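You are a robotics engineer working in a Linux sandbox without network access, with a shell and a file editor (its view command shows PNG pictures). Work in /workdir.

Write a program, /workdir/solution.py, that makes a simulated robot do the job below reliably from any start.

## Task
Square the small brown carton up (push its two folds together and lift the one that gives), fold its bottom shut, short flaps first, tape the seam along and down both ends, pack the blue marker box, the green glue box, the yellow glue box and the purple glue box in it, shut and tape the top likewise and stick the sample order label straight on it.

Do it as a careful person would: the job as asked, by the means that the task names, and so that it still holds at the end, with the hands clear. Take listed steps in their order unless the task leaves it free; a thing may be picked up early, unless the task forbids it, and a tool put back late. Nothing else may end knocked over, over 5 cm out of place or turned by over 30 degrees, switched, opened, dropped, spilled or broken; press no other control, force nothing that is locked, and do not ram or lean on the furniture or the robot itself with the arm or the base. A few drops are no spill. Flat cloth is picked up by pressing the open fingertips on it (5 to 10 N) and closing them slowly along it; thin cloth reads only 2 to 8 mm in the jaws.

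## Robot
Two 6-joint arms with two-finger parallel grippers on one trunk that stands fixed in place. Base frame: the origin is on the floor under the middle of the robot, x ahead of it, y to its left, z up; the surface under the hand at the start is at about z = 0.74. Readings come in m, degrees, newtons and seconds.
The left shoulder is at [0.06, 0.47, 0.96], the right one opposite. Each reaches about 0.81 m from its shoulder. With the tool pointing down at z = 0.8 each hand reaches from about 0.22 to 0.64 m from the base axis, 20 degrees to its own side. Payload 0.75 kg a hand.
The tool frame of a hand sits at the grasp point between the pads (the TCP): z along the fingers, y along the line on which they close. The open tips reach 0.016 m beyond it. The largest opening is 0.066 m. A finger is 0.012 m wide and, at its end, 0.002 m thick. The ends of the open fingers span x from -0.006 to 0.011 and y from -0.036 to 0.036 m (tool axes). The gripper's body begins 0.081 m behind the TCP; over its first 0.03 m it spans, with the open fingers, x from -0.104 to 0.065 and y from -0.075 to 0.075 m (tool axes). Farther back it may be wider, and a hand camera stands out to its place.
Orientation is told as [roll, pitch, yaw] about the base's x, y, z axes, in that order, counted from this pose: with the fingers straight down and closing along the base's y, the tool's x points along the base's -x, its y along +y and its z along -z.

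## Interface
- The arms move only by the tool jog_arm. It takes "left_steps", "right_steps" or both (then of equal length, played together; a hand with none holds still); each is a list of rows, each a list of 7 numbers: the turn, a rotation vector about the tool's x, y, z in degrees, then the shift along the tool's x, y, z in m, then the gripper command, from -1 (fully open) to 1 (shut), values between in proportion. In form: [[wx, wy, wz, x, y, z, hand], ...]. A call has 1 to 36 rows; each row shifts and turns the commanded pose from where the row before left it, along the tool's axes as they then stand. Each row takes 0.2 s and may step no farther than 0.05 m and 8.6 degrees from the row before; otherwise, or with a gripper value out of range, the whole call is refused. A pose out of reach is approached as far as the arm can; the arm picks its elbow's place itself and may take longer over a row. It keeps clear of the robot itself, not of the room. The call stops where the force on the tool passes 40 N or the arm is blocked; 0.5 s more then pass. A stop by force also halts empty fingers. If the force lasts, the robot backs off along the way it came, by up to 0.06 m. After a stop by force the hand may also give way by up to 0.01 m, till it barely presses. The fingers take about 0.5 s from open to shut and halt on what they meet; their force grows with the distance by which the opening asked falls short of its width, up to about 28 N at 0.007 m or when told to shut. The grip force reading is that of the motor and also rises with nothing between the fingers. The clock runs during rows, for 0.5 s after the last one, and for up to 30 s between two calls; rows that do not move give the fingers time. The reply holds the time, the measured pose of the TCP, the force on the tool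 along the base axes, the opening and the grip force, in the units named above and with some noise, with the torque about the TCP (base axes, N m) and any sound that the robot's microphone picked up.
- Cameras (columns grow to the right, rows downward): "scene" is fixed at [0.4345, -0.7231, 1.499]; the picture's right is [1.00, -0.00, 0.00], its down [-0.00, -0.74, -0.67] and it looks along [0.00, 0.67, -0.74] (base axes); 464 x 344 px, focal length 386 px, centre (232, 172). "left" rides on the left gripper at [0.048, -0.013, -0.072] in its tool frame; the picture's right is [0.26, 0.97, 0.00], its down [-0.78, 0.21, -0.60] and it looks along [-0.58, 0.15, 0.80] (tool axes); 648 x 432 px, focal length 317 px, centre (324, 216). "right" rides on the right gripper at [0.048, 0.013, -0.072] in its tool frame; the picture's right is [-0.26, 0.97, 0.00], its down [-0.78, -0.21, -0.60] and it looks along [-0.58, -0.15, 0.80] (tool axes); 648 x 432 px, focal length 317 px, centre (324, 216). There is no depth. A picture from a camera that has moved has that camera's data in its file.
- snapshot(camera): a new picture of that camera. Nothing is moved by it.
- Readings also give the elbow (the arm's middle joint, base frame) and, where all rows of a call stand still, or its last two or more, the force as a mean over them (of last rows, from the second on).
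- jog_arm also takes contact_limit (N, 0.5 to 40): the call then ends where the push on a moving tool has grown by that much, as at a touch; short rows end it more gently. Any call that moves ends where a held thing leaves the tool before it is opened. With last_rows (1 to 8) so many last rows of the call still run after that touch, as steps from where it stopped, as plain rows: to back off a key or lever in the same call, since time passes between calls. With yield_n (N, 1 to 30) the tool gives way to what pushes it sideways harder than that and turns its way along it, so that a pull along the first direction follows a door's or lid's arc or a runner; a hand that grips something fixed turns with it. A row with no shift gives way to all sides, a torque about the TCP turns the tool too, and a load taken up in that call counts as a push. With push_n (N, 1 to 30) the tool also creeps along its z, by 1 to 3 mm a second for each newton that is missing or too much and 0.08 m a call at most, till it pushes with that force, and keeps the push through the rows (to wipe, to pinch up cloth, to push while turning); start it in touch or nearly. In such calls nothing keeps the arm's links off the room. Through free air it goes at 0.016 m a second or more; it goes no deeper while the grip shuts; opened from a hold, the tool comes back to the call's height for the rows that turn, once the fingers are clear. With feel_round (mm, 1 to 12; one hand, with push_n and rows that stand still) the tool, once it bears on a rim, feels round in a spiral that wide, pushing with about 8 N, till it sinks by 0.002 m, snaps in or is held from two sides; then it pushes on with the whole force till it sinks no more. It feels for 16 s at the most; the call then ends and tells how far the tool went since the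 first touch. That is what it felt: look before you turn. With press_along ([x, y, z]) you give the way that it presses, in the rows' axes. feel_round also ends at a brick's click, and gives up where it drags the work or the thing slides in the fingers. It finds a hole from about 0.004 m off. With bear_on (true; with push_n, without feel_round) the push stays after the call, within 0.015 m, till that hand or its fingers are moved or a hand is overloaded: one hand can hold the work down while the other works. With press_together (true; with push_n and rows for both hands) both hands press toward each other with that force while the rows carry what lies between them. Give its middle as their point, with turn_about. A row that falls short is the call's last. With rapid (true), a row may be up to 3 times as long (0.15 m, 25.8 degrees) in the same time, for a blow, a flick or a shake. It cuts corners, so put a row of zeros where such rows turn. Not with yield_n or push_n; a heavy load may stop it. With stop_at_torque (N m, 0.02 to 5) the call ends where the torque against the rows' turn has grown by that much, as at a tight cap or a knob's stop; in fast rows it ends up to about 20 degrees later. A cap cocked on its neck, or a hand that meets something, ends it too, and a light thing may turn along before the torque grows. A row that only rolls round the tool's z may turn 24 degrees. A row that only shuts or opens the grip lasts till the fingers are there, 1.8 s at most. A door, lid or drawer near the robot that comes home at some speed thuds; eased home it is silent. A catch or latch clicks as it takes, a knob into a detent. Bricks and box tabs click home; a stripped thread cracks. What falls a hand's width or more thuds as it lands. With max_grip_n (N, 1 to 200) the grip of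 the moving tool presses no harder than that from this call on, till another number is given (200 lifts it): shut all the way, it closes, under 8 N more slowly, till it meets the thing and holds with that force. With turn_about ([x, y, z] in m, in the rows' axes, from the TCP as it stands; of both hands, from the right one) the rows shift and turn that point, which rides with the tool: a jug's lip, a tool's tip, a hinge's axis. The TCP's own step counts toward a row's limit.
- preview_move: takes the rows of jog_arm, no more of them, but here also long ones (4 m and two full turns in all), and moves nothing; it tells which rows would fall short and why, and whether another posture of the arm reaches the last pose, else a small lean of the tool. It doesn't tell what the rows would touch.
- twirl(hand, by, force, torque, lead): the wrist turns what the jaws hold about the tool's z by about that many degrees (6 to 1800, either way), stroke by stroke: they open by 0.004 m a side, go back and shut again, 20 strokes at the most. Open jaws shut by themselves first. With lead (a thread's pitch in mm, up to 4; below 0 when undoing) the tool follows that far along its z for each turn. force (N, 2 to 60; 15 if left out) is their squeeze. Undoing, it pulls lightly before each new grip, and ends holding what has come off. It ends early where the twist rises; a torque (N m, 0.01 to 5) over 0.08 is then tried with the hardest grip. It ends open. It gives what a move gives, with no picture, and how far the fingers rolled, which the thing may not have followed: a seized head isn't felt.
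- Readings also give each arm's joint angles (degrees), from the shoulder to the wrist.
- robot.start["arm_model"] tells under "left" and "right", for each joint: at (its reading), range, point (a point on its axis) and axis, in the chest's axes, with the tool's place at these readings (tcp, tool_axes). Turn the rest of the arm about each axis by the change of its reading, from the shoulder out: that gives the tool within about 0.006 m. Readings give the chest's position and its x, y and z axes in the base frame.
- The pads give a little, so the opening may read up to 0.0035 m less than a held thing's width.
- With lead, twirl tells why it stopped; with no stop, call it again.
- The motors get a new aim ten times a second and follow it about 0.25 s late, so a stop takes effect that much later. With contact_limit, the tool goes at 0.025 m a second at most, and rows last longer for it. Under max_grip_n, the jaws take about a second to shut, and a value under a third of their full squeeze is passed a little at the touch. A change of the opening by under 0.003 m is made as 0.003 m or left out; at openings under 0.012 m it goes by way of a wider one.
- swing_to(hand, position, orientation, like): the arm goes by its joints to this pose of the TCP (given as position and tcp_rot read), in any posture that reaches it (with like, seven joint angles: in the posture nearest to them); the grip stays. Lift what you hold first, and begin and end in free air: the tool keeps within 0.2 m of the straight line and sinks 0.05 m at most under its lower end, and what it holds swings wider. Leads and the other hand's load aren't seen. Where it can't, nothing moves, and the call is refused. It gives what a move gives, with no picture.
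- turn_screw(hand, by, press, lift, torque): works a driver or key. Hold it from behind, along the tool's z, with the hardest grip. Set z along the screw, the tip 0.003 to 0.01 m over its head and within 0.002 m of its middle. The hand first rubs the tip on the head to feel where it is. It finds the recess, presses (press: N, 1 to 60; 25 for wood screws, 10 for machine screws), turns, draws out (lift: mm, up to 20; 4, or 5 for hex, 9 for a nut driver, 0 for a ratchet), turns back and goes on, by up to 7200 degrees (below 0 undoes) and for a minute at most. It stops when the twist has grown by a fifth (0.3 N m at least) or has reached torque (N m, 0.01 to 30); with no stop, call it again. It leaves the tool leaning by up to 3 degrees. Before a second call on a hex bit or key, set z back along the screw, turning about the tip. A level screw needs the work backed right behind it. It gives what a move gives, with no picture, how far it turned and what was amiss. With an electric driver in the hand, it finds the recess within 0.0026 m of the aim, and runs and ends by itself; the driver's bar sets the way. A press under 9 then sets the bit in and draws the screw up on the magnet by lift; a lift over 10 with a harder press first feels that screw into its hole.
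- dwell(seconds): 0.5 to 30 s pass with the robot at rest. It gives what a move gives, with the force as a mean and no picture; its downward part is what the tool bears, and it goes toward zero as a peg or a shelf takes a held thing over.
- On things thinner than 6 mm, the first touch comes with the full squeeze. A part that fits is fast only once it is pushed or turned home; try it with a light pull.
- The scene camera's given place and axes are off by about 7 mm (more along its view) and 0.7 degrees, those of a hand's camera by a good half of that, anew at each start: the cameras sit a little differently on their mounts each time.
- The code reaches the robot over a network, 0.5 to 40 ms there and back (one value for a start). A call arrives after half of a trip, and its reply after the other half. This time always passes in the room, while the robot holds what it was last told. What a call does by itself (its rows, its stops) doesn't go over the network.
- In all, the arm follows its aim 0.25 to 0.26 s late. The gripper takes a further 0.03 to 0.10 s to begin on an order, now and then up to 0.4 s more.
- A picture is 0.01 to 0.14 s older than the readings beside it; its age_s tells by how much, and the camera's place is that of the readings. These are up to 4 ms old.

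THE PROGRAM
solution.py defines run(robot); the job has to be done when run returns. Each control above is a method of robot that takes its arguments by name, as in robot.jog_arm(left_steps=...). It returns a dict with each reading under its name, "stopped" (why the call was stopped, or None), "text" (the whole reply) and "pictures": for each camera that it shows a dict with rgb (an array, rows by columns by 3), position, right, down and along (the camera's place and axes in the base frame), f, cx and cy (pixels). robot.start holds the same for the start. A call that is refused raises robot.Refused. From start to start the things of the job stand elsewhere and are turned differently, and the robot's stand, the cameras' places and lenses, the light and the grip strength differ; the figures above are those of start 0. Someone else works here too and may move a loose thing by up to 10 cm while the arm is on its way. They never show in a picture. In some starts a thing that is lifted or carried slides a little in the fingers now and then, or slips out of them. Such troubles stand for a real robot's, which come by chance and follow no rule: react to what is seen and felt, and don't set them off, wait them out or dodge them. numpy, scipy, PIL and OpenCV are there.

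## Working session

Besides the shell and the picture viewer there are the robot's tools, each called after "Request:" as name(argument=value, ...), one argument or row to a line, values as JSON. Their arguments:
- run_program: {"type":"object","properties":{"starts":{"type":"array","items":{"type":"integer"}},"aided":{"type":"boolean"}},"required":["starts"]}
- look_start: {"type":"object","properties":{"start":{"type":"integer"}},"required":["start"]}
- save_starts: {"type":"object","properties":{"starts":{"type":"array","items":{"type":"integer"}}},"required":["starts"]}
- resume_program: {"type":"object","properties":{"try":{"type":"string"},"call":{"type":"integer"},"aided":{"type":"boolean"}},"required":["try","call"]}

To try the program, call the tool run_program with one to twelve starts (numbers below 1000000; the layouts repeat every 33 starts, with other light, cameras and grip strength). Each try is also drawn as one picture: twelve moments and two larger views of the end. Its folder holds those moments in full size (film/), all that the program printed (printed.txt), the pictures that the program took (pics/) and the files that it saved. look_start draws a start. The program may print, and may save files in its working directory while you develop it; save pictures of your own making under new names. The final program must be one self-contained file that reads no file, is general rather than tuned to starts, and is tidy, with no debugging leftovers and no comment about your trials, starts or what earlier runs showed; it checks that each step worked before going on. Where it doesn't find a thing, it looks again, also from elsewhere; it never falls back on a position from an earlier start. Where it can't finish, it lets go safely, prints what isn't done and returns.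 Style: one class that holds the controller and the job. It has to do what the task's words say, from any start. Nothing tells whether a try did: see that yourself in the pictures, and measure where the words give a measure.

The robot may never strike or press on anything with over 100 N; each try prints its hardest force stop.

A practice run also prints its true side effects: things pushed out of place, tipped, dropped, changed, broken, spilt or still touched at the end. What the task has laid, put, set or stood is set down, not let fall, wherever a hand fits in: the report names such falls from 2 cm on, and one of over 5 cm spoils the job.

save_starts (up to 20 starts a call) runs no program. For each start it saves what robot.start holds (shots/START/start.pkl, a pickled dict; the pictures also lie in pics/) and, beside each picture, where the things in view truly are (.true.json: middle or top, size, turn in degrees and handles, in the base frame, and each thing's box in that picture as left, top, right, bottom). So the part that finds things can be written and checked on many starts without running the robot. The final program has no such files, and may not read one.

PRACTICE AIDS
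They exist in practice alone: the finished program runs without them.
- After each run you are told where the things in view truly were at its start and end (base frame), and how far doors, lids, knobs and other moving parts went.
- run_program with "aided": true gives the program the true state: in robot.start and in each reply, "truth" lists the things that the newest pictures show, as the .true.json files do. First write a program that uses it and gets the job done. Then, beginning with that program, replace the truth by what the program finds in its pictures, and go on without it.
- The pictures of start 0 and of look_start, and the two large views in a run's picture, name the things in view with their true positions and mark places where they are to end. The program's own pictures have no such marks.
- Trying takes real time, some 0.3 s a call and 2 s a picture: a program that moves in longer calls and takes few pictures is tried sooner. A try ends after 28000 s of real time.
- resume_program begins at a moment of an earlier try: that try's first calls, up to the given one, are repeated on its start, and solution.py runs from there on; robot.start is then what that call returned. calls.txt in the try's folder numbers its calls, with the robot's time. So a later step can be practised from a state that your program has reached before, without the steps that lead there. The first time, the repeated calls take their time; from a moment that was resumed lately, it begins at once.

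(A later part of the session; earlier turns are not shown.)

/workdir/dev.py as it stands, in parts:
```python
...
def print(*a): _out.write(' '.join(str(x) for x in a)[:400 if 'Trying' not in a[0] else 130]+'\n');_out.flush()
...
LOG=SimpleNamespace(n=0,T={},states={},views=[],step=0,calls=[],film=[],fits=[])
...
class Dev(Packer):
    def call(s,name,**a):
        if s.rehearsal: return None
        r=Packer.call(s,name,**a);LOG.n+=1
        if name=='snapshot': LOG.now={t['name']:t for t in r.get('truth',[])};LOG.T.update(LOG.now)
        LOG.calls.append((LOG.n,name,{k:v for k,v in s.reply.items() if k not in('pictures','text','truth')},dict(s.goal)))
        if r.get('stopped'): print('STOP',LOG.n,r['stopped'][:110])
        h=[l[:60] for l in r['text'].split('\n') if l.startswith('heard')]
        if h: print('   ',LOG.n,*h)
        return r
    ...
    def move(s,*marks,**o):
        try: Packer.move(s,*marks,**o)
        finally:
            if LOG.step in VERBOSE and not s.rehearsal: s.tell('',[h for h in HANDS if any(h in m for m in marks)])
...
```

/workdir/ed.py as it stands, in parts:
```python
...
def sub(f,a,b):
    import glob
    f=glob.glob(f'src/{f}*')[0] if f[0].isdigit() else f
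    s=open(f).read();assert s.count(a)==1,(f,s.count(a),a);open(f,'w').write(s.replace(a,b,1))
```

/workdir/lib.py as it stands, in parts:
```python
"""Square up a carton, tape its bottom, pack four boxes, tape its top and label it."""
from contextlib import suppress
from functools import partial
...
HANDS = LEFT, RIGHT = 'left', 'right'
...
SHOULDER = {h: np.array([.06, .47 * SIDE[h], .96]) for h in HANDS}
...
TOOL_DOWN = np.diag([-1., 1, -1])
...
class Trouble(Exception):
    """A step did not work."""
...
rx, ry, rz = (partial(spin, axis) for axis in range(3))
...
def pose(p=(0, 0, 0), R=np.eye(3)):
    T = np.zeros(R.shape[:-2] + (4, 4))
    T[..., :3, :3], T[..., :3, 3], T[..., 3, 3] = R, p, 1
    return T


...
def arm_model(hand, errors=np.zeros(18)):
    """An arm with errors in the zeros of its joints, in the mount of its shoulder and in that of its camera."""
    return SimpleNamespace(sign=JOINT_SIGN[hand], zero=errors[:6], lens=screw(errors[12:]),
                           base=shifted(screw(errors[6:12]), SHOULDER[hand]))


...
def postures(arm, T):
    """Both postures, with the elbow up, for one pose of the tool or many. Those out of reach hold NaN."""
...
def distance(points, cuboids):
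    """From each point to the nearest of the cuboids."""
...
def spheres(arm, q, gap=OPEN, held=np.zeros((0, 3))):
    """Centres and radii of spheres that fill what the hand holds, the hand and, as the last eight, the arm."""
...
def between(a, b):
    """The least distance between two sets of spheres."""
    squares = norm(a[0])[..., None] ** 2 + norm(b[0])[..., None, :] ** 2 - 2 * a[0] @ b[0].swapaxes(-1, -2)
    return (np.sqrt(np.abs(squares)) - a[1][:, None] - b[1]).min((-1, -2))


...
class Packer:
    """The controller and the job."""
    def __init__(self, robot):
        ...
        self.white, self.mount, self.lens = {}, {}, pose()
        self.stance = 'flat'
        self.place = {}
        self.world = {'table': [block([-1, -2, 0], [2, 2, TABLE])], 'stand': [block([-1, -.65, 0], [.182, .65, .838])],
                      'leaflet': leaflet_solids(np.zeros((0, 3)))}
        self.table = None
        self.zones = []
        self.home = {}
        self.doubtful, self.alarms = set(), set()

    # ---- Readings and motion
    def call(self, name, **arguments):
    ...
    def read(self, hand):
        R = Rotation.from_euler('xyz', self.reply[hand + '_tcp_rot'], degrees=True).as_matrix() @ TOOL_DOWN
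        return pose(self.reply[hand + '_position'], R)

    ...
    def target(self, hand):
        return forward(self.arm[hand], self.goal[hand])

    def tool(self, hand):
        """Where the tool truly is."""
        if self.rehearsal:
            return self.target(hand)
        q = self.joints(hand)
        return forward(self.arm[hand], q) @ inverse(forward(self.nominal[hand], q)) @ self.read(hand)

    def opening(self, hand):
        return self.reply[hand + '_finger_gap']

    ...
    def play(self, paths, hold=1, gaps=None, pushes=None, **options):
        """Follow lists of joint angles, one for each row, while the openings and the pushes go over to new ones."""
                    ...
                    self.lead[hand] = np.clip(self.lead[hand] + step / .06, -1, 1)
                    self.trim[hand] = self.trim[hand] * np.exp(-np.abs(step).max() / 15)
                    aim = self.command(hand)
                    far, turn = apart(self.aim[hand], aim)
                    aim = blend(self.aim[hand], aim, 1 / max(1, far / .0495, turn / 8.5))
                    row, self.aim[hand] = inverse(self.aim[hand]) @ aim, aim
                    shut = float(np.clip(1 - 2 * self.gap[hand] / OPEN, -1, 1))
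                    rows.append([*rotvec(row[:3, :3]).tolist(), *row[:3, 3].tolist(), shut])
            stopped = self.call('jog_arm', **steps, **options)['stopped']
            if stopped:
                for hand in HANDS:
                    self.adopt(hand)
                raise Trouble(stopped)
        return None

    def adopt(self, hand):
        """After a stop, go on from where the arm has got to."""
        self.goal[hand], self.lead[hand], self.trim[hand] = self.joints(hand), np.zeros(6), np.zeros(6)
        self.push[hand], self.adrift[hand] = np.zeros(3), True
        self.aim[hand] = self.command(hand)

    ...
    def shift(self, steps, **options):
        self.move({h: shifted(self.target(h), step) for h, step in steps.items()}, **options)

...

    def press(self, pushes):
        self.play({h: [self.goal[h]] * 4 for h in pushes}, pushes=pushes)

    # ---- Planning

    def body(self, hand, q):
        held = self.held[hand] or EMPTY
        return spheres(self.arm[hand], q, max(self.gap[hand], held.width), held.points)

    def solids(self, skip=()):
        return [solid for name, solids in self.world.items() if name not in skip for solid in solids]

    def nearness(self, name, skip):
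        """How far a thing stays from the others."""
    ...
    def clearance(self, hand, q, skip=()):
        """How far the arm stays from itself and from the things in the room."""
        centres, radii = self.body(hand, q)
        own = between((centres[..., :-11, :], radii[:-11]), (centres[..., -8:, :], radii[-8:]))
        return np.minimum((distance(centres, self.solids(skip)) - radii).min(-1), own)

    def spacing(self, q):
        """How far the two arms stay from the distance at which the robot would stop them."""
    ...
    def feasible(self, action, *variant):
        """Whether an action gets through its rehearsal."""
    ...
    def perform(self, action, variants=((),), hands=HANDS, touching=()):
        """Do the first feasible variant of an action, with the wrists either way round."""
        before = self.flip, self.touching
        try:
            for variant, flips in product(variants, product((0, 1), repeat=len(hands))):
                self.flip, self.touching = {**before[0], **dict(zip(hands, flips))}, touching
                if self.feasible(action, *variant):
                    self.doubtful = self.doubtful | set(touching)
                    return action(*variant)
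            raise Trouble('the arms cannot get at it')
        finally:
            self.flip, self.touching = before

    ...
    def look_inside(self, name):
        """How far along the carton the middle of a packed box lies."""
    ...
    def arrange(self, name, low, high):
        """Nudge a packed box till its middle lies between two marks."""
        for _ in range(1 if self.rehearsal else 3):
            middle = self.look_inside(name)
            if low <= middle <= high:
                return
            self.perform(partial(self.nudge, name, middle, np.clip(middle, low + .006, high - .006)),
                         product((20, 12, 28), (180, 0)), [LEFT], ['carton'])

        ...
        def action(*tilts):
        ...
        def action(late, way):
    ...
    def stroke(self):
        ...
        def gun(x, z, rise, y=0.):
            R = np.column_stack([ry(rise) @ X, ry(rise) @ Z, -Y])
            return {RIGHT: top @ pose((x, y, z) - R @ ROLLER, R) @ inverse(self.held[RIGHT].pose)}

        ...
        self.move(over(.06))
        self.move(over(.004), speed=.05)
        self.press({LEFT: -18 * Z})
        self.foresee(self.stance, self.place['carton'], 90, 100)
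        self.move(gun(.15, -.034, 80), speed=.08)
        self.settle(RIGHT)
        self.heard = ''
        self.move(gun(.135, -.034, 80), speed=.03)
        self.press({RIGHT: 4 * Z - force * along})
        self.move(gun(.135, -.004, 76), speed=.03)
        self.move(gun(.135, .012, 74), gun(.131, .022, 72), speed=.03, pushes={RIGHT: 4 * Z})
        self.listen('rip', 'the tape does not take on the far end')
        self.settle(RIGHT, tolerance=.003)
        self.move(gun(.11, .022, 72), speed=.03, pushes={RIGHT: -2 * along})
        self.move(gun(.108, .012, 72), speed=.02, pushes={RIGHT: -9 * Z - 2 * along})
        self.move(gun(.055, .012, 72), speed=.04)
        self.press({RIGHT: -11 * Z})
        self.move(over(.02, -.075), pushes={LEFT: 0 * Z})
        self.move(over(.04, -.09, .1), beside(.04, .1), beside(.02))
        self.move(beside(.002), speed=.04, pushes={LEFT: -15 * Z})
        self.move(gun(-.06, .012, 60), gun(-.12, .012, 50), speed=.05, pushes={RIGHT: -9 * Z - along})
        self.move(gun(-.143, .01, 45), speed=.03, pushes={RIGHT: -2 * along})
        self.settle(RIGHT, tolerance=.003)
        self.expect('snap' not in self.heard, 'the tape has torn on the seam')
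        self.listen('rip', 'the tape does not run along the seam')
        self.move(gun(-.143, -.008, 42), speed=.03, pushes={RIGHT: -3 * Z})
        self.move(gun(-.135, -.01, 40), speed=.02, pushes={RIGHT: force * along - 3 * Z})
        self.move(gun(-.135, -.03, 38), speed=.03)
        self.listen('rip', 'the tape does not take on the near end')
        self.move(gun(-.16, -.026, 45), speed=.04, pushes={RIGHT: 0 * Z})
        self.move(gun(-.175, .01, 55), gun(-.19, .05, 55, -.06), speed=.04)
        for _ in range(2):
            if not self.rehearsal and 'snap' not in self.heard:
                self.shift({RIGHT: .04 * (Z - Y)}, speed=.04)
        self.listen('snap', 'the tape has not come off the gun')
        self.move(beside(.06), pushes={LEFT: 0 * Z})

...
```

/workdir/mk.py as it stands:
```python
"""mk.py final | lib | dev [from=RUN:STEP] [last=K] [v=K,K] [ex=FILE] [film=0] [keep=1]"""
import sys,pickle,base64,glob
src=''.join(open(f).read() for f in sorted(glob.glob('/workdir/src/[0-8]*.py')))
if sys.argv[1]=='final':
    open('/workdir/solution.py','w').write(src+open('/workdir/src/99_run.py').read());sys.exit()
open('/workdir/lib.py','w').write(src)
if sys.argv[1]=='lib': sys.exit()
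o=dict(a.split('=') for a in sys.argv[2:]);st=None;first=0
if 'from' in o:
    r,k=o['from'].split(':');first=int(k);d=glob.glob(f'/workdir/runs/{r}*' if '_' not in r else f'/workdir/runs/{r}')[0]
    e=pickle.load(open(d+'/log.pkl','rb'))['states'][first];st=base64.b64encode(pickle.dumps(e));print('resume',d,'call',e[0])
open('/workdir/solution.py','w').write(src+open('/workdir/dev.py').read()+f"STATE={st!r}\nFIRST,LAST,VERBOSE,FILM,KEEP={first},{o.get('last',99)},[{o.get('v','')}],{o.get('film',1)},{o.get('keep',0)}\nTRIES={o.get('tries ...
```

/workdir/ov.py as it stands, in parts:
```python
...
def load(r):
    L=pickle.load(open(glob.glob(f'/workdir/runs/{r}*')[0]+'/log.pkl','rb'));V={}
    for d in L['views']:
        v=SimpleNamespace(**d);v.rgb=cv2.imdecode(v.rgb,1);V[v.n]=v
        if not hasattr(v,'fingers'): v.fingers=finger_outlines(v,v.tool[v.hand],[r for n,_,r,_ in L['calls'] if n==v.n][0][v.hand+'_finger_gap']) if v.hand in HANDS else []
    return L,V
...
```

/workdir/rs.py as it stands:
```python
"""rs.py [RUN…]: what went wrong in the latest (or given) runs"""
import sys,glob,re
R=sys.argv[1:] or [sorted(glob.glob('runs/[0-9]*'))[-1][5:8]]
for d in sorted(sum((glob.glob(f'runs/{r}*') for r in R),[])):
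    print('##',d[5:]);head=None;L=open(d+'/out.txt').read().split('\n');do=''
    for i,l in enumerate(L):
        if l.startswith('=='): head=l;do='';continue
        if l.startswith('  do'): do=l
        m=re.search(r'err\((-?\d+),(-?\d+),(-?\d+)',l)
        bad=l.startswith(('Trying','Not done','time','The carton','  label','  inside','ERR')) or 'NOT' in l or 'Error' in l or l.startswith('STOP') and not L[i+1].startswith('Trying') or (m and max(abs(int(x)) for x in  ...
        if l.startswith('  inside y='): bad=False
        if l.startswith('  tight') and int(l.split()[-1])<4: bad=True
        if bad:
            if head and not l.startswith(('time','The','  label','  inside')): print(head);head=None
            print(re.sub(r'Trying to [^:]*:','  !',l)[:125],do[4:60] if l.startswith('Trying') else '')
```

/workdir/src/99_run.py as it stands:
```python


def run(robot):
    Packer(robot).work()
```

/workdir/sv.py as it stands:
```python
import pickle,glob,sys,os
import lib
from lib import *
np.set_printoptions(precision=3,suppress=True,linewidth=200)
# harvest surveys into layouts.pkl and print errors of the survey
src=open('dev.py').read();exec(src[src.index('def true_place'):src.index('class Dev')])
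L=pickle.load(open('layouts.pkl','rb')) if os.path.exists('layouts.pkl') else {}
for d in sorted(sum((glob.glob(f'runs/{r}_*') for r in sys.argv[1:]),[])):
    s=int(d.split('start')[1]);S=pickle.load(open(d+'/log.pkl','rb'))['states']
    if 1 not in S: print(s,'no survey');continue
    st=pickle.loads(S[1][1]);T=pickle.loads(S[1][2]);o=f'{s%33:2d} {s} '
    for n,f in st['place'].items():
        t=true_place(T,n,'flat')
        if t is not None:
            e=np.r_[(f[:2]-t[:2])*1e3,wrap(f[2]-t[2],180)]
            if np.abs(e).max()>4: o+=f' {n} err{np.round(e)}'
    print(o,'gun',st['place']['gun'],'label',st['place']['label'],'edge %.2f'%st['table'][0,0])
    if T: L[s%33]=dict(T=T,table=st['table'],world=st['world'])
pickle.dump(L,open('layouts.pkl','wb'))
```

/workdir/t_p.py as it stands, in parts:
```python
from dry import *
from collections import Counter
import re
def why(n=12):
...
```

```bash
cd /workdir && cat ed.py && python3 t_tp.py 101 | head -30; cat t_tp.py; python3 - <<'E'
from ed import *
sub('10',"""            stopped = self.call('jog_arm', **steps, **options)['stopped']
            if stopped:
                for hand in HANDS:
                    self.adopt(hand)
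                raise Trouble(stopped)
""","""            reply = self.call('jog_arm', **steps, **options)
            if reply['stopped'] or 'would meet' in reply['text']:
                for hand in HANDS:
                    self.adopt(hand)
                raise Trouble(reply['stopped'] or 'the robot is in its own way')
""")
sub('10',"""        self.doubtful, self.alarms = set(), set()
""","""        self.doubtful, self.alarms, self.failures = set(), set(), Counter()
""")
sub('80',"""        self.doubtful, self.alarms = set(), set()
""","""        self.doubtful, self.alarms, self.failures = set(), set(), Counter()
""")
sub('00',"from contextlib","from collections import Counter\nfrom contextlib")
sub('20',"""        \"\"\"Do the first feasible variant of an action, with the wrists either way round.\"\"\"
        before = self.flip, self.touching
        try:
            for variant, flips in product(variants, product((0, 1), repeat=len(hands))):
                self.flip, self.touching = {**before[0], **dict(zip(hands, flips))}, touching
                if self.feasible(action, *variant):
                    self.doubtful = self.doubtful | set(touching)
                    return action(*variant)
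            raise Trouble('the arms cannot get at it')
""","""        \"\"\"Do the first feasible variant of an action, with the wrists either way round. What has failed twice comes last.\"\"\"
        before, name = (self.flip, self.touching), getattr(action, 'func', action).__name__
        variants = sorted(enumerate(variants), key=lambda pair: self.failures[name, pair[0]] // 2)
        try:
            for (k, variant), flips in product(variants, product((0, 1), repeat=len(hands))):
                self.flip, self.touching = {**before[0], **dict(zip(hands, flips))}, touching
                if self.feasible(action, *variant):
                    self.doubtful = self.doubtful | set(touching)
                    self.failures[name, k] += 1
                    action(*variant)
                    self.failures[name, k] -= 1
                    return
            raise Trouble('the arms cannot get at it')
""")
sub('20',"""        own = between((centres[..., :-11, :], radii[:-11]), (centres[..., -8:, :], radii[-8:]))
        return np.minimum((distance(centres, self.solids(skip)) - radii).min(-1), own)
""","""        own = between((centres[..., :-11, :], radii[:-11]), (centres[..., -8:, :], radii[-8:]))
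        mounts = between((centres[..., :-8, :], radii[:-8]), MOUNTS)
        return np.min([(distance(centres, self.solids(skip)) - radii).min(-1), own, mounts], 0)
""")
sub('00',"CUBE = ","MOUNTS = np.array([SHOULDER[h] - .11 * Z for h in HANDS]), np.full(2, .12)\nCUBE = ")
sub('40',"""        for _ in range(1 if self.rehearsal else 3):
            middle = self.look_inside(name)
            if low <= middle <= high:
""","""        for slack in (0, .004, .008)[:1 if self.rehearsal else 3]:
            middle = self.look_inside(name)
            if low - slack <= middle <= high + slack:
""")
E
python3 - <<'E'
import sys;sys.path.insert(0,'/workdir')
import os;os.system('cd /workdir && python3 mk.py lib')
from lib import *
a=arm_model(LEFT)
for z in (.82,.81,.80,.79):
    T=pose([.2621,.4185,z],Rotation.from_euler('xyz',[-2.2,.4,175.5],degrees=True).as_matrix()@TOOL_DOWN)
    q=postures(a,T)[0];c,r=spheres(a,q)
    print(z,between((c[:-8],r[:-8]),MOUNTS))
E
```

```text
import os
os.chdir('/workdir')
def sub(f,a,b):
    import glob
    f=glob.glob(f'src/{f}*')[0] if f[0].isdigit() else f
    s=open(f).read();assert s.count(a)==1,(f,s.count(a),a);open(f,'w').write(s.replace(a,b,1))
101121 6 5  4:2,-7 7:-7,2r 8:-10,4r 10:-5,-6 11:-5,2 12:-5,2rr 13:-5,2 14:-5,2 15:-6,2 16:-5,2 17:-3,-4rrrr 18:-5,-3 21:4,-3r 22:7,-4r 23:2,-6 24:-2,-4S
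101121 16 2  4:1,-6 8:-7,0r 9:-7,-2r 11:-5,-6 12:-5,4r 13:-3,4rr 18:-0,-3rrrr 22:3,-2r 23:4,-4r 24:4,-7 25:0,-6S
101122 6 1  4:1,-8 7:-1,5 9:-4,0r 10:-10,5r 13:-6,-2 14:-3,-2rr 19:-2,-4rrrr 23:3,-3r 24:7,-1 25:3,-5 26:-0,-3S
101122 16 -3  7:-0,-5 8:-1,-6 9:-7,-2r 10:-7,-3r 13:-3,4r 14:-1,4rr 19:1,-1rrrr 22:5,-4r 23:6,-4r 24:5,-7 25:1,-3S
101123 6 8  4:2,-5 5:-1,-6 6:0,5 7:-1,5 9:-6,3r 10:-9,7r 11:0,5 14:-4,-5 15:-6,5r 16:-3,5r 17:-3,5r 18:-3,5 19:-3,5 21:-1,-3rrrr 22:-5,-2 25:7,-2r 26:8,-3r 28:-1,-1S
101124 6 0  4:0,-7 7:-8,1 8:-10,0r 11:-4,3r 12:-3,3rr 17:-2,-4rrrr 21:6,-2 22:7,-4rr 24:-1,-3S
101124 16 8  4:-1,-7 9:-11,-0 10:-12,-1 16:-0,-5 17:0,-6
"""per tape stroke: tool error along the carton (u,v,z) at each call after the inspection"""
import sys,glob,pickle,lib,re
from lib import *
for r in sys.argv[1:]:
  for d in sorted(glob.glob(f'runs/{r}*')):
    L=pickle.load(open(d+'/log.pkl','rb'));txt=open(d+'/out.txt').read()
    c=Packer.__new__(Packer);vars(c).update(pickle.loads(L['states'][max(L['states'])][1]))
    H={int(n):s.count('rip')*'r'+'S'*('snap' in s) for n,s in re.findall(r'(\d+) heard: (.*)',txt)}
    C={n:(name,rep,goal) for n,name,rep,goal in L['calls']}
    for v in L['views']:
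        if v['hand']=='scene' and v['step'] in(6,16) and v['held'][RIGHT] and v['tool'][RIGHT][1,3]>-.25 and v['place']['carton'][4]<70 and C.get(v['n']-1,[0])[0]=='snapshot':
            R=rz(v['place']['carton'][2]);o='';prev=None;sw=rotvec((v['held'][RIGHT].pose@gun_grasp(54))[:3,:3])[1]
            for n in range(v['n']+4,v['n']+36):
                if n not in C or C[n][0]!='jog_arm': break
                c.reply,c.goal=C[n][1:];e=R.T@(c.tool(RIGHT)-c.target(RIGHT))[:3,3]*1e3
                if abs(e[0])>4.5 or abs(e[2])>4.5 or n in H: o+=f' {n-v["n"]}:{e[0]:.0f},{e[2]:.0f}{H.get(n,"")}'
                if 'S' in H.get(n,''): break
            print(d[5:8]+d[14:],v['step'],'%.0f'%sw,o)
0.82 0.006116803286207506
0.81 0.0004002919404669514
0.8 -0.004861071804808964
0.79 -0.009617174925939082
```

```bash
cd /workdir && sed -n '/== 16/,$p' runs/101_start124/out.txt | cut -c1-200 | head -40; cat cq.py
```

```text
== 16 tape the top n406 t755
  do action [50, 0] [0]
  conf 409 gun (12,4,1) 236 58
Trying to tape the top: the gun is not where it was
  see 420 gun  (481,-562,9) moved(11,5,1) err(13,10,2) 0.90 237
  do action [50, 0] [0]
  conf 424 gun (0,-1,0) 251 65
  conf 429 gun (0,0,-1) 212 81
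  do stroke [] [0, 0]
  inspect 439 (0,0,0,0,8,0) 0.67 126 doubt (4,1,4,5,4,5)
  inspect 439 (0,0,0,0,8,0) 0.65 122 doubt (4,1,4,5,4,5)
  inspect 439 (0,0,0,0,8,0) 0.64 120 doubt (4,1,4,5,4,5)
  inspect 439 (0,0,0,0,-8,0) 0.02 2 doubt (4,1,4,5,11,5)
  inspect 439 (0,0,0,0,8,0) 0.63 115 doubt (4,1,4,5,4,5)
  conf 440 carton (-1,0,1) 103 2
Trying to tape the top: the tape does not take on the far end
  see 460 carton  (372,-49,-22,91,92,100,65,100) moved(0,0,0) err(8,5,0) 0.97 194
  do stroke [] [0, 0]
  inspect 465 (0,0,0,0,-2,0) 0.39 55 doubt (4,1,4,5,5,5)
  inspect 465 (0,0,0,0,0,0) 0.51 63 doubt (4,1,4,5,6,5)
  inspect 465 (0,0,0,0,1,0) 0.44 67 doubt (4,1,4,5,6,5)
  inspect 465 (0,0,0,0,-2,0) 0.40 62 doubt (4,1,4,5,4,5)
  inspect 465 (0,0,0,0,19,0) 0.01 1 doubt (4,1,4,5,31,5)
  conf 466 carton (0,-1,1) 96 0
Trying to tape the top: the tape does not take on the far end
[484] end B(333,-135,792) y158 t90 BT54 FT50 LB90 LT99 LW88 RT104 
  do action [50, 0, 0] [0]
  conf 492 gun (13,5,1) 222 72
Trying to clear up: the gun is not where it was
  see 503 gun  (483,-561,10) moved(13,5,2) err(13,11,2) 0.90 239
Not done: tape the top; put the gun back; stick the label on; rub the label down; take the hands away
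time 936.6 calls 506
"""cq.py RUN a-b l|r: tool poses, errors, forces and openings"""
import sys,glob,pickle,lib
from lib import *
def I(v): return '('+','.join('%d'%round(x) for x in v)+')'
d=glob.glob(f'runs/{sys.argv[1]}*')[0];L=pickle.load(open(d+'/log.pkl','rb'));a,b=map(int,sys.argv[2].split('-'));h=LEFT if sys.argv[3]=='l' else RIGHT
c=Packer.__new__(Packer);vars(c).update(pickle.loads(L['states'][max(L['states'])][1]))
for n,name,rep,goal in L['calls']:
    if a<=n<=b and name!='snapshot':
        c.reply=rep;c.goal=goal;T,G=c.tool(h),c.target(h)
        print(n,name[:5],I(T[:3,3]*1e3),'e',I((T-G)[:3,3]*1e3),'rot',I(rotvec(G[:3,:3].T@T[:3,:3])),'F',I(rep[h+'_ft_force']),'gap %.1f'%(rep[h+'_finger_gap']*1e3),'f',rep[h+'_grasp_force'],'q',I(goal[h]),'STOP' if rep.get('stopped') else '')
```

```bash
cd /workdir && python3 cq.py 101_start124 444-452 r; python3 cq.py 101_start124 467-479 r; python3 cq.py 101_start122 1-1 r >/dev/null; grep -n "== 16" -A8 runs/101_start122/out.txt | cut -c1-100 | head -12
```

```text
444 jog_a (511,-100,1003) e (-1,1,-7) rot (0,1,0) F (6,4,-4) gap 21.9 f 21.3 q (34,20,83,25,41,-54) 
445 jog_a (512,-102,1012) e (0,0,1) rot (0,0,0) F (3,2,-6) gap 21.9 f 21.3 q (34,20,83,25,41,-54) 
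446 jog_a (513,-102,1012) e (1,-1,2) rot (0,0,0) F (-2,-1,-5) gap 21.9 f 20.7 q (34,20,83,25,41,-54) 
447 jog_a (511,-101,1011) e (-1,0,1) rot (0,0,-1) F (-3,-3,-5) gap 21.9 f 20.7 q (34,20,83,25,41,-54) 
448 jog_a (497,-95,1008) e (-1,1,-2) rot (0,1,0) F (8,4,-3) gap 21.9 f 21.6 q (35,19,86,24,40,-52) 
449 jog_a (489,-88,1010) e (-9,7,0) rot (-1,0,2) F (7,1,-6) gap 22.7 f 20.7 q (35,19,86,24,40,-52) 
450 jog_a (475,-82,1039) e (-10,9,-1) rot (-2,0,3) F (5,-1,-9) gap 23.0 f 21.5 q (38,15,85,16,40,-46) 
451 jog_a (469,-82,1067) e (0,2,3) rot (0,0,0) F (6,6,-3) gap 21.9 f 20.4 q (41,12,86,8,40,-40) 
452 jog_a (468,-82,1067) e (0,2,3) rot (0,0,0) F (7,5,-2) gap 21.9 f 21.3 q (41,12,86,8,40,-40) 
467 jog_a (516,-100,1030) e (-4,4,1) rot (0,0,0) F (-4,-3,-4) gap 21.9 f 21.2 q (33,20,80,22,43,-52) 
468 jog_a (516,-100,1030) e (-3,4,1) rot (0,0,0) F (-4,-2,-4) gap 21.9 f 21.6 q (33,20,80,22,43,-52) 
469 jog_a (516,-100,1030) e (-3,4,1) rot (0,0,0) F (-3,-2,-4) gap 21.9 f 21.1 q (33,20,80,22,43,-52) 
470 jog_a (508,-99,1011) e (-4,2,1) rot (0,0,0) F (1,0,-1) gap 21.9 f 21.2 q (34,20,83,26,41,-54) 
471 jog_a (511,-101,1007) e (-1,0,-3) rot (0,0,0) F (-6,-4,-5) gap 21.9 f 21.0 q (34,20,83,26,41,-54) 
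472 jog_a (512,-102,1006) e (0,-1,-4) rot (0,0,0) F (-1,-1,-7) gap 21.9 f 20.8 q (34,20,83,26,41,-54) 
473 jog_a (513,-101,1010) e (1,0,0) rot (0,0,0) F (-2,0,-7) gap 21.9 f 21.3 q (34,20,83,26,41,-54) 
474 jog_a (498,-94,1006) e (1,2,-4) rot (0,0,0) F (7,5,-4) gap 21.9 f 21.3 q (35,19,86,25,40,-53) 
475 jog_a (490,-87,1010) e (-8,9,0) rot (-1,-1,3) F (10,3,-5) gap 22.7 f 20.9 q (35,19,86,25,40,-53) 
476 jog_a (475,-80,1039) e (-10,11,-1) rot (-2,0,3) F (5,-1,-7) gap 23.2 f 20.9 q (38,15,86,17,40,-47) 
477 jog_a (469,-82,1066) e (0,2,2) rot (0,-1,0) F (6,5,-3) gap 21.9 f 20.9 q (41,12,86,9,39,-41) 
478 jog_a (468,-82,1066) e (0,2,2) rot (0,-1,0) F (6,4,-2) gap 21.9 f 21.1 q (41,12,86,9,39,-41) 
479 jog_a (467,-83,1062) e (-1,1,-2) rot (0,0,0) F (5,4,-4) gap 21.9 f 21.0 q (41,12,86,9,39,-41) 
147:== 16 tape the top n434 t786
148-  do action [50, 0] [0]
149-  conf 437 gun (6,1,0) 201 85
150-  conf 439 gun (7,1,-2) 167 117
151-  do stroke [] [0, 0]
152-  inspect 447 (0,0,0,0,-3,0) 0.77 114 doubt (4,1,4,5,4,5)
153-  inspect 447 (0,0,0,0,-3,0) 0.77 114 doubt (4,1,4,5,4,5)
154-  inspect 447 (0,0,0,0,14,0) 0.01 2 doubt (4,1,4,5,47,5)
155-  inspect 447 (0,0,0,0,-3,0) 0.77 111 doubt (4,1,4,5,4,5)
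```

```bash
cd /workdir && cat > t_tq.py <<'E'
"""per tape stroke: give along u, gap, force along u at each call"""
import sys,glob,pickle,lib,re
from lib import *
for r in sys.argv[1:]:
  for d in sorted(glob.glob(f'runs/{r}*')):
    try: L=pickle.load(open(d+'/log.pkl','rb'));txt=open(d+'/out.txt').read()
    except Exception: continue
    if not L['states']: continue
    c=Packer.__new__(Packer);vars(c).update(pickle.loads(L['states'][max(L['states'])][1]))
    H={int(n):s.count('rip')*'r'+'S'*('snap' in s) for n,s in re.findall(r'(\d+) heard: (.*)',txt)}
    C={n:(name,rep,goal) for n,name,rep,goal in L['calls']}
    for v in L['views']:
        if v['hand']=='scene' and v['step'] in(6,16) and v['held'][RIGHT] and v['tool'][RIGHT][1,3]>-.25 and C.get(v['n']-1,[0])[0]=='snapshot':
            R=rz(v['place']['carton'][2]);o='';g0=None
            for n in range(v['n']+4,v['n']+40):
                if n not in C or C[n][0]!='jog_arm': break
                c.reply,c.goal=C[n][1:];e=R.T@(c.tool(RIGHT)-c.target(RIGHT))[:3,3]*1e3;g=c.opening(RIGHT)*1e3
                if g0 is None: g0=g;o+='f%.0f'%c.reply['right_grasp_force']
                if abs(g-g0)>.35 and abs(e[0])>abs(e[2])+1: o+=f' {e[0]:.0f}/{g-g0:.1f}{H.get(n,"")}'
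                elif n in H: o+=' '+H[n]
                if 'S' in H.get(n,''): break
            print(d[5:8]+d[14:],v['step'],o)
E
python3 t_tq.py 088 093 094 095 096 097 098 101
```

```text
08866 6 f33 r r rr rrrr 7/0.6r 10/0.6r S
08866 16 f34 r r r r r rrrr 4/0.6r r S
08869 6 f32 -6/0.6r -9/0.6r rr rrrr 8/0.9r 9/1.2r S
093104 16 f33 r r r rr rrrr 5/1.1r 5/1.1r S
094107 6 f33 r -7/0.5r r rr rrrr 3/0.5r 6/0.9 S
094107 16 f33 r -7/0.5r r rr rrrr 4/0.7r 7/1.1r S
094108 6 f33
094108 6 f33 -7/0.7r -12/0.7r rr rrrr 7/0.7r 10/1.0r S
094110 6 f34 -5/0.5r -10/0.7r rr rrrr 6/0.7rr S
094110 16 f33 -7/0.7r -7/0.7r r rr rrrr 4/0.7r 8/1.2r S
094111 6 f33 r r r rr rrrr r 8/0.7r S
097113 6 f33 r r r rr rrrr r 7/0.8r S
097113 16 f33 r r r rr rrrr 8/0.4 r r 3/0.8 3/0.8 3/0.8 3/0.8 3/0.8 S
097115 6 f33 -6/0.5r -10/0.5r rr rrrr r 7/0.8r S
097116 6 f33 -4/0.4r -9/0.6r rr rrrr r 6/0.6 S
097116 16 f33 r r r rr rrrr r 8/1.1r S
097120 6 f25 -5/0.6r -7/0.8r r rr rrrr 9/1.5r S
101121 6 f33 -7/0.5r -10/0.8r rr rrrr r 7/1.1r S
101121 16 f33 r r r rr rrrr r r S
101122 6 f29 -4/0.5r -10/0.8r rr rrrr r 7/1.3 S
101122 16 f29 -7/0.5r -7/0.5r r rr rrrr 5/1.0r 6/1.0r S
101123 6 f30 -6/0.4r -9/0.8r r r r rrrr 7/1.6r 8/1.6r S
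101124 6 f21 -8/0.5 -10/0.8r r rr rrrr 6/1.1 7/1.1rr S
101124 16 f21 -11/0.8 -12/1.1
101124 16 f21 -10/0.8 -13/1.3
```

```bash
cd /workdir && python3 - <<'E'
from ed import *
sub('60',"""        self.press({RIGHT: 4 * Z - force * along})
        self.move(gun(.135, -.004, 76), speed=.03)
""","""        self.press({RIGHT: 4 * Z - force * along})
        self.move(gun(.135 - self.follow(RIGHT, -along), -.004, 76), speed=.03)
""")
sub('60',"""        self.move(gun(-.135, -.03, 38), speed=.03)
""","""        self.move(gun(-.135 + self.follow(RIGHT, along), -.03, 38), speed=.03)
""")
sub('10',"""    def press(self, pushes):
        self.play({h: [self.goal[h]] * 4 for h in pushes}, pushes=pushes)
""","""    def press(self, pushes):
        self.play({h: [self.goal[h]] * 4 for h in pushes}, pushes=pushes)

    def follow(self, hand, way):
        \"\"\"Where a pushing hand has sunk in, go after it so that the push keeps up. Returns by how much.\"\"\"
        total = 0
        for _ in range(2):
            more = min((self.tool(hand) - self.target(hand))[:3, 3] @ way - .004, .016 - total)
            if more > .002:
                self.shift({hand: more * way}, speed=.02)
                total += more
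        return total
""")
sub('dev.py',"""        h=[l[:60]""","""        if 'short by' in r['text']: print('SHORT',LOG.n,[l[:200] for l in r['text'].split('\\n') if 'short by' in l])
        h=[l[:60]""")
sub('rs.py',"'  inside','ERR')","'  inside','ERR','SHORT')")
E
python3 mk.py dev from=101_start124:16 last=16 v=16 tries=4
```

```text
resume /workdir/runs/101_start124 call 406
```

Request:
resume_program(
  try="101_start124",
  call=406,
  aided=true,
)

```text
start 124: the program ran to its end; ended at 879 s after 95 calls; force stops 0; side effects: sample gun is still touched; picture: runs/105_start124/film.png
truly, at the start (base frame, m): small brown carton middle [0.326, -0.019, 0.742], turned -84.0 degrees; blue marker box middle [0.556, 0.132, 0.76], turned -2.0 degrees; small brown carton inside top [0.282, -0.024, 0.828], turned -84.0 degrees; green glue box middle [0.567, 0.332, 0.761], turned -139.0 degrees; yellow glue box middle [0.416, 0.232, 0.754], turned -90.0 degrees; purple glue box middle [0.374, 0.362, 0.754], turned -50.0 degrees; sample order label middle [0.542, -0.381, 0.815], turned -114.0 degrees; small brown carton left top flap middle [0.412, 0.025, 0.749], turned to 0.0 degrees (shut 90.0, open 0.0); small brown carton left wall middle [0.323, 0.016, 0.749], turned to 2.0 degrees (shut 90.0, open 0.0); small brown carton front top flap middle [0.42, -0.009, 0.742], turned to 0.0 degrees (shut 90.0, open 0.0); small brown carton left bottom flap middle [0.233, 0.006, 0.749], turned to 0.0 degrees (shut 90.0, open 0.0); small brown carton front bottom flap middle [0.233, -0.029, 0.742], turned to 0.0 degrees (shut 90.0, open 0.0); small brown carton back bottom flap middle [0.251, -0.198, 0.752], turned to 0.0 degrees (shut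 90.0, open 0.0); small brown carton back wall middle [0.344, -0.188, 0.752], turned to 178.0 degrees (shut 90.0, open 0.0); small brown carton right bottom flap middle [0.259, -0.233, 0.745], turned to -0.0 degrees (shut 90.0, open 0.0); small brown carton right wall middle [0.348, -0.223, 0.745], turned to 2.0 degrees (shut 90.0, open 0.0)
truly, at the end (base frame, m): small brown carton middle [0.333, -0.134, 0.792], turned 158.0 degrees; sample order label middle [0.542, -0.381, 0.815], turned -114.0 degrees; blue tape gun middle [0.354, -0.401, 1.092], turned 159.0 degrees; small brown carton back top flap middle [0.376, -0.011, 0.843], turned to 90.6 degrees (shut 90.0, open 0.0); small brown carton right top flap middle [0.289, -0.021, 0.829], turned to 103.8 degrees (shut 90.0, open 0.0); small brown carton back wall middle [0.392, 0.029, 0.792], turned to 92.2 degrees (shut 90.0, open 0.0); small brown carton right wall middle [0.25, -0.006, 0.792], turned to 87.8 degrees (shut 90.0, open 0.0); small brown carton front top flap middle [0.349, -0.094, 0.843], turned to 90.4 degrees (shut 90.0, open 0.0); small brown carton left top flap middle [0.435, -0.084, 0.832], turned to 99.1 degrees (shut 90.0, open 0.0); small brown carton left wall middle [0.475, -0.098, 0.792], turned to 87.8 degrees (shut 90.0, open 0.0); label feeder middle [0.566, -0.391, 0.777], turned -114.0 degrees
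truly, parts that move: small brown carton left top flap turns from 90 (shut) to 0 (open) degrees: 0 at the start, -40.6 to 164.9 on the way, 99.1 at the end; small brown carton left wall turns from 90 (shut) to 0 (open) degrees: 2 at the start, 2 to 133.9 on the way, 87.8 at the end; small brown carton front top flap turns from 90 (shut) to 0 (open) degrees: 0 at the start, -39.5 to 90.5 on the way, 90.4 at the end; small brown carton left bottom flap turns from 90 (shut) to 0 (open) degrees: 0 at the start, -0.8 to 172 on the way, 89.8 at the end; small brown carton front bottom flap turns from 90 (shut) to 0 (open) degrees: 0 at the start, -1 to 90.7 on the way, 90.2 at the end; small brown carton back bottom flap turns from 90 (shut) to 0 (open) degrees: 0 at the start, 0 to 90.5 on the way, 90.2 at the end; small brown carton back wall turns from 90 (shut) to 0 (open) degrees: 178 at the start, 46.1 to 178 on the way, 92.2 at the end; small brown carton right bottom flap turns from 90 (shut) to 0 (open) degrees: -0 at the start, -1.5 to 167.7 on the way, 89.9 at the end
```

```bash
cd /workdir && cat runs/105_start124/out.txt | cut -c1-190 | grep -v "inspect\|conf" | head -70; python3 t_tq.py 105
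```

```text
== 16 tape the top n406 t755
  do action [50, 0] [0]
Trying to tape the top: the gun is not where it was
[413]  L(384,404,1172) e(3,2,-1) F(-3,2,-5) g66| B(334,-136,792) y158 t90 
[415]  L(385,403,1213) e(4,2,1) F(-3,1,-5) g66| B(334,-136,792) y158 t90 
[417]  L(384,403,1253) e(3,2,0) F(-4,0,-6) g66| B(334,-136,792) y158 t90 
[419]  R(401,-594,863) e(-2,-1,-1) F(4,-3,-4) g66| B(334,-136,792) y158 t90 
[421]  R(401,-594,905) e(-2,-1,1) F(0,0,-3) g66| B(334,-136,792) y158 t90 
  see 425 gun  (482,-562,9) moved(12,4,1) err(14,10,2) 0.89 236
  do action [50, 0] [0]
[431]  R(429,-585,805) e(-1,3,-1) F(-2,1,2) g50| B(334,-136,792) y158 t90 
[435]  R(429,-588,766) e(-1,0,0) F(-2,1,3) g50| B(334,-136,792) y158 t90 
[438]  R(429,-587,859) e(-1,1,-1) F(0,-1,-9) g22| roller(428,-419,9) model(437,-406,3) B(334,-136,792) y158 t90 
  do stroke [] [0, 0]
[445]  L(309,-24,921) e(0,0,2) F(1,-1,2) g66| B(334,-136,792) y158 t90 BT52 FT52 LB90 LT99 LW88 RT104 
[447]  L(311,-26,874) e(1,-2,11) F(-1,0,9) g66| B(334,-136,792) y158 t90 BT78 FT77 LB90 LT99 LW88 
[450]  R(511,-101,1005) e(-1,1,-5) F(8,5,-3) g22| roller(146,2,-37) model(148,-2,-39) B(333,-135,792) y158 t90 BT91 FT90 LB90 LT99 LW88 
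[453]  R(496,-95,1009) e(-2,1,-2) F(6,4,-4) g22| roller(129,5,-33) model(133,1,-36) B(333,-135,792) y158 t90 BT91 FT90 LB90 LT99 LW88 
[456]  R(483,-87,1013) e(-7,6,3) F(11,3,-4) g23| roller(129,12,-29) model(110,6,-31) B(333,-135,792) y158 t90 BT91 FT90 LB90 LT99 LW88 
[458]  R(480,-85,1014) e(-6,6,4) F(13,3,-4) g24| roller(128,11,-28) model(107,6,-30) B(333,-135,792) y158 t90 BT91 FT90 LB90 LT99 LW88 
    459 heard: rip
[460]  R(460,-75,1050) e(-13,12,11) F(3,-1,-4) g24| roller(114,16,9) model(94,12,6) B(333,-135,792) y158 t90 BT91 FT90 LB90 LT99 LW88 RT104 
[462]  R(468,-83,1067) e(0,1,3) F(5,3,-4) g22| roller(132,3,24) model(131,2,25) B(333,-135,792) y158 t90 BT91 FT90 LB90 LT99 LW88 RT104 
[466]  R(445,-74,1057) e(-4,3,-7) F(6,5,-4) g22| roller(100,2,13) model(102,-1,14) B(333,-135,792) y158 t90 BT91 FT90 LB90 LT99 LW88 RT104 
    467 heard: rip
[468]  R(443,-71,1055) e(-4,5,1) F(3,4,11) g22| roller(100,2,12) model(101,3,12) B(333,-135,792) y158 t90 BT91 FT90 LB90 LT99 LW88 RT104 
    469 heard: rip, rip
[470]  R(394,-56,1054) e(-4,1,0) F(5,5,4) g22| roller(47,-2,12) model(49,-1,12) B(333,-135,792) y158 t90 BT91 FT90 LB90 LT99 LW88 RT104 
[473]  L(296,-16,875) e(1,3,-3) F(2,-7,-2) g66| B(333,-134,792) y158 t90 BT91 FT90 LB90 LT99 LW88 RT104 
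[475]  L(437,5,876) e(0,0,3) F(-6,5,1) g66| B(333,-134,792) y158 t90 BT91 FT90 LB90 LT99 LW88 RT104 
[477]  L(438,6,862) e(0,1,6) F(0,5,22) g66| B(333,-134,792) y157 t90 BT91 FT90 LB90 LT99 LW88 RT104 
    478 heard: rip, rip, rip, rip
[479]  R(164,34,1026) e(-5,-1,-3) F(1,-6,1) g22| roller(-126,-1,12) model(-127,-3,7) B(333,-135,792) y157 t90 BT91 FT90 LB90 LT99 LW88 RT104 
[481]  R(127,49,1018) e(-6,0,0) F(1,-6,-4) g22| roller(-154,-1,10) model(-152,-1,8) B(333,-135,792) y158 t90 BT91 FT90 LB90 LT99 LW88 RT104 
[484]  R(124,51,989) e(-1,-1,-4) F(1,0,-2) g22| roller(-149,-3,-12) model(-146,-4,-13) B(333,-135,792) y158 t90 BT91 FT90 LB90 LT99 LW88 RT104 
    485 heard: rip
[486]  R(135,46,983) e(7,-5,-4) F(-5,3,-2) g24| roller(-143,-9,-23) model(-123,-7,-10) B(333,-135,792) y158 t90 BT91 FT90 LB90 LT99 LW88 RT104 
[488]  R(137,46,981) e(5,-3,-5) F(-6,8,-4) g24| roller(-144,-11,-26) model(-122,-7,-12) B(333,-135,792) y158 t90 BT91 FT90 LB90 LT99 LW88 RT104 
    489 heard: rip
[490]  R(133,45,958) e(6,-6,-4) F(-4,2,-1) g24| roller(-143,-15,-47) model(-121,-8,-31) B(333,-135,792) y158 t90 BT91 FT90 LB90 LT99 LW88 RT104 
[492]  R(120,55,975) e(2,0,-6) F(-1,1,-7) g24| roller(-180,-9,-43) model(-156,-2,-30) B(333,-135,792) y158 t90 BT91 FT90 LB90 LT99 LW88 RT104 
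    493 heard: snap
[494]  R(92,-1,1074) e(-4,0,-1) F(-1,7,-4) g24| roller(-215,-60,41) model(-192,-62,49) B(333,-135,792) y158 t90 BT91 FT90 LB90 LT99 LW88 RT104 
[496]  L(438,6,910) e(0,1,-3) F(2,-2,-4) g66| B(333,-134,792) y158 t90 BT91 FT90 LB90 LT99 LW88 RT104 
  see 499 carton  (373,-48,-22,90,88,100,90,100) moved(0,1,0) err(10,4,0) 0.88 163
[501] end B(333,-134,792) y158 t90 BT91 FT90 LT99 LW88 RT104 
time 879.1 calls 501
105124 16 
```

```bash
cd /workdir && python3 - <<'E'
from ed import *
sub('60',"gun(-.135 + self.follow(RIGHT, along), -.03, 38)","gun(-.135, -.03, 38)")
E
cat ov.py; ls runs/105_start124/film runs/105_start124/pics | head -40
```

```text
"""ov.py RUN n,n,... [cols scale] : hand views with the outline of the noted shapes; green = on colour edge"""
import sys,glob,pickle,lib
from lib import *
from t_v import mont
def load(r):
    L=pickle.load(open(glob.glob(f'/workdir/runs/{r}*')[0]+'/log.pkl','rb'));V={}
    for d in L['views']:
        v=SimpleNamespace(**d);v.rgb=cv2.imdecode(v.rgb,1);V[v.n]=v
        if not hasattr(v,'fingers'): v.fingers=finger_outlines(v,v.tool[v.hand],[r for n,_,r,_ in L['calls'] if n==v.n][0][v.hand+'_finger_gap']) if v.hand in HANDS else []
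    return L,V
def draw(im,v,sh):
    for col,parts in sh.items():
        px=project(v,np.array(parts));w,nr=outline(px,im.shape[:2]);P=(w@px.reshape(-1,3))[:,:2]
        if not len(P): continue
        i,o=(sample(odds(v,col),(P+k*nr)[None])[0] for k in(-4,4))
        for p,a,b in zip(P,i,o): cv2.circle(im,tuple(np.int32(p*4)),6,(0,255,0) if min(a,-b)>.4 else(255,0,0) if a<-.5 else(255,0,255) if b>.5 else(255,255,0),-1,cv2.LINE_AA,2)
    return im
def shapes(v,names):
    S=[]
    for n in names:
        if n=='held': S+=[posed_shape(h.name,v.tool[k]@h.pose) for k,h in v.held.items() if h]
        else: S.append(carton_shape(v.stance,v.place[n]) if n=='carton' else resting_shape(n,v.place[n]))
    return S
if __name__=='__main__':
    L,V=load(sys.argv[1]);W=[]
    for a in sys.argv[2].split(','):
        n,*names=a.split(':');v=V[int(n)];im=v.rgb.copy()
        for sh in shapes(v,names or['carton']): draw(im,v,sh)
        W.append(im)
    mont(W,'/workdir/v/a.png',int(sys.argv[3]) if len(sys.argv)>3 else 2,float(sys.argv[4]) if len(sys.argv)>4 else 1.)
runs/105_start124/film:
00_0s.png
01_89s.png
02_244s.png
03_488s.png
04_770s.png
05_800s.png
06_827s.png
07_847s.png
08_857s.png
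09_862s.png
10_870s.png
11_879s.png

runs/105_start124/pics:
455_scene.json
455_scene.png
458_right.json
458_right.png
462_scene.json
462_scene.png
464_scene.json
464_scene.png
466_scene.json
466_scene.png
468_scene.json
468_scene.png
470_scene.json
470_scene.png
473_left.json
473_left.png
474_right.json
474_right.png
475_scene.json
475_scene.png
478_right.json
478_right.png
480_scene.json
480_scene.png
482_right.json
```

View /workdir/runs/105_start124/film.png

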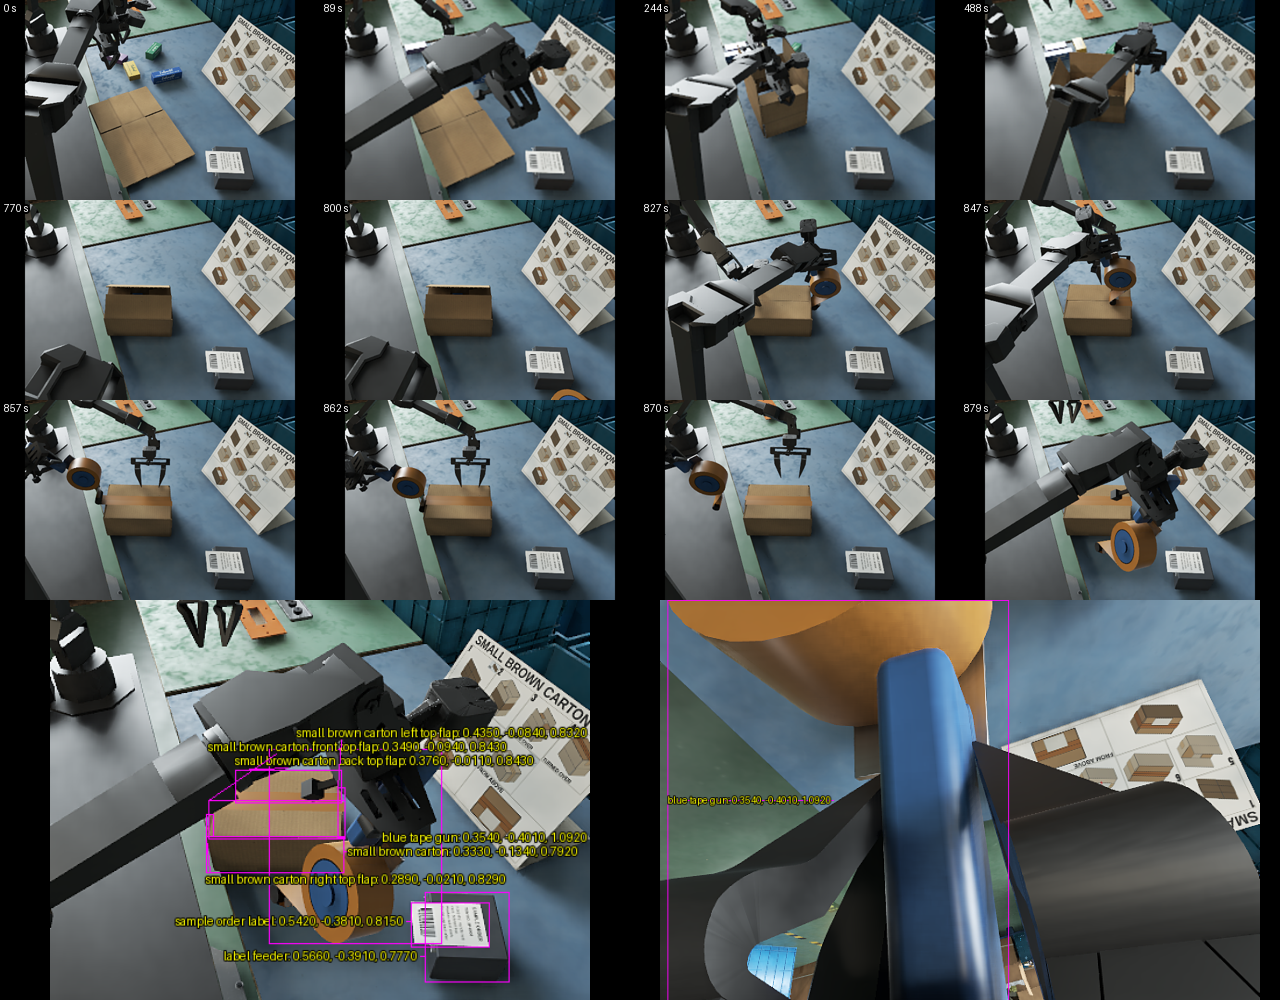

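```bash
cd /workdir && python3 mk.py lib && nproc && tail -25 dry.py && python3 sv.py 101 2>&1 | tail -3; (time OMP_NUM_THREADS=1 python3 dry.py 2>&1 | cut -c1-170) 2>&1 | tail -40
```

```text
2
SRC=open('lib.py').read().split('\n')
def go(s,verbose=6,start=None,stop=None):
    t0=time.time()
    try: c=D(s)
    except Trouble as e: return f'{s} {e}'
    o=f'{s:2d} '
    for title,step in c.steps().items():
        WHY.clear();c.title=title
        try: step()
        except Trouble as e:
            o+=f'{c.moved} FAIL {title}: {e}';seen=set()
            for l,w,v,fl in sorted(WHY,key=lambda w:-w[0]):
                if (l,w[:22]) not in seen and len(seen)<verbose: seen.add((l,w[:22]));o+=f'\n      {SRC[l-1].strip()[:70]} | {w} {list(fl.values())}'
            return o
        if title in('make room','fold the short bottom flaps','fold the short top flaps'): o+='%.2f,%.2f,%.0f '%tuple(c.place['carton'][:3])
    return o+' '.join(c.moved)+' ok %.0fs'%(time.time()-t0)
if __name__=='__main__':
    from multiprocessing import Pool
    S=[int(a) for a in sys.argv[1:]] or range(33)
    with Pool(2) as p:
        ok=[]
        for o in p.imap(partial(go,verbose=6 if len(S)<4 else 2),S):
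            if ' ok ' in o and len(S)>8 and 'slide' not in o and '(' not in o and 'TOW' not in o: ok.append(o[:2]+'/'+o.split()[-1])
            else: print(o,flush=True)
        print('ok',*ok)
23 122  gun err[3. 6. 1.] label err[2. 7. 0.] blue err[-1.  5.  1.] gun [ 0.442 -0.505  0.999] label [  0.619  -0.335 -12.633] edge 0.24
24 123  gun [ 0.37  -0.526 17.767] label [ 0.504 -0.339 10.683] edge 0.15
25 124  carton err[7. 5. 1.] gun err[12.  7.  1.] label err[11.  9.  1.] yellow err[5. 5. 1.] purple err[3. 4. 0.] green err[4. 7. 2.] blue err[6. 8. 1.] gun [ 0.47  -0.567  7.78 ] label [  0.553  -0.372 -23.077] edge 0.13
 3 0.41,-0.05,-100 0.37,-0.05,-20 0.37,-0.05,-20 g(-25,35,-12,0.025) b y g Ttape the topr5 ok 10s
 5 0.47,0.05,-72 0.37,-0.05,-20 0.37,-0.05,-20 g(180,-30,0,0) y g ok 30s
 9 0.39,0.01,-100 0.37,-0.05,-20 0.37,-0.05,-20 TOWy[0.   0.   0.04 0.   0.  ] p g y b y ok 19s
10 0.41,-0.03,-100 0.37,-0.05,-20 0.37,-0.05,-20 b(0,10,12,0) g b y p ok 11s
15 0.43,-0.05,-90 0.37,-0.05,-20 0.37,-0.05,-20 b(180,-30,0,0) y b ok 9s
17 0.43,-0.05,-90 0.37,-0.05,-20 0.37,-0.05,-20 b(0,45,0,0) p g b ok 8s
20 0.39,0.13,-72 0.37,-0.05,-20 0.37,-0.05,-20 p b slideturn the [  0.38   0.06 -25.  ] Ttape the topr8 ok 100s
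24 0.43,-0.01,-100 0.37,-0.05,-20 0.37,-0.05,-20 g(180,-15,0,0) p(0,10,0,0.025) p y g Ttape the topr8 ok 12s
26 0.49,-0.01,-90 0.38,-0.05,-20 0.38,-0.05,-20 g(180,-30,12,0) b(0,35,0,0) p b y g ok 53s
28 0.41,0.03,-72 0.37,-0.05,-20 0.37,-0.05,-20 b(0,10,0,0.025) y b ok 28s
ok  0/11s  1/15s  2/38s  4/17s  6/17s  7/34s  8/11s 11/10s 12/6s 13/9s 14/8s 16/12s 18/8s 19/43s 21/9s 22/35s 23/9s 25/9s 27/10s 29/25s 30/10s 31/13s 32/8s

real	5m25.992s
user	10m37.930s
sys	0m2.491s
```

```bash
cd /workdir && python3 mk.py dev tries=6
```

```text
(no output)
```

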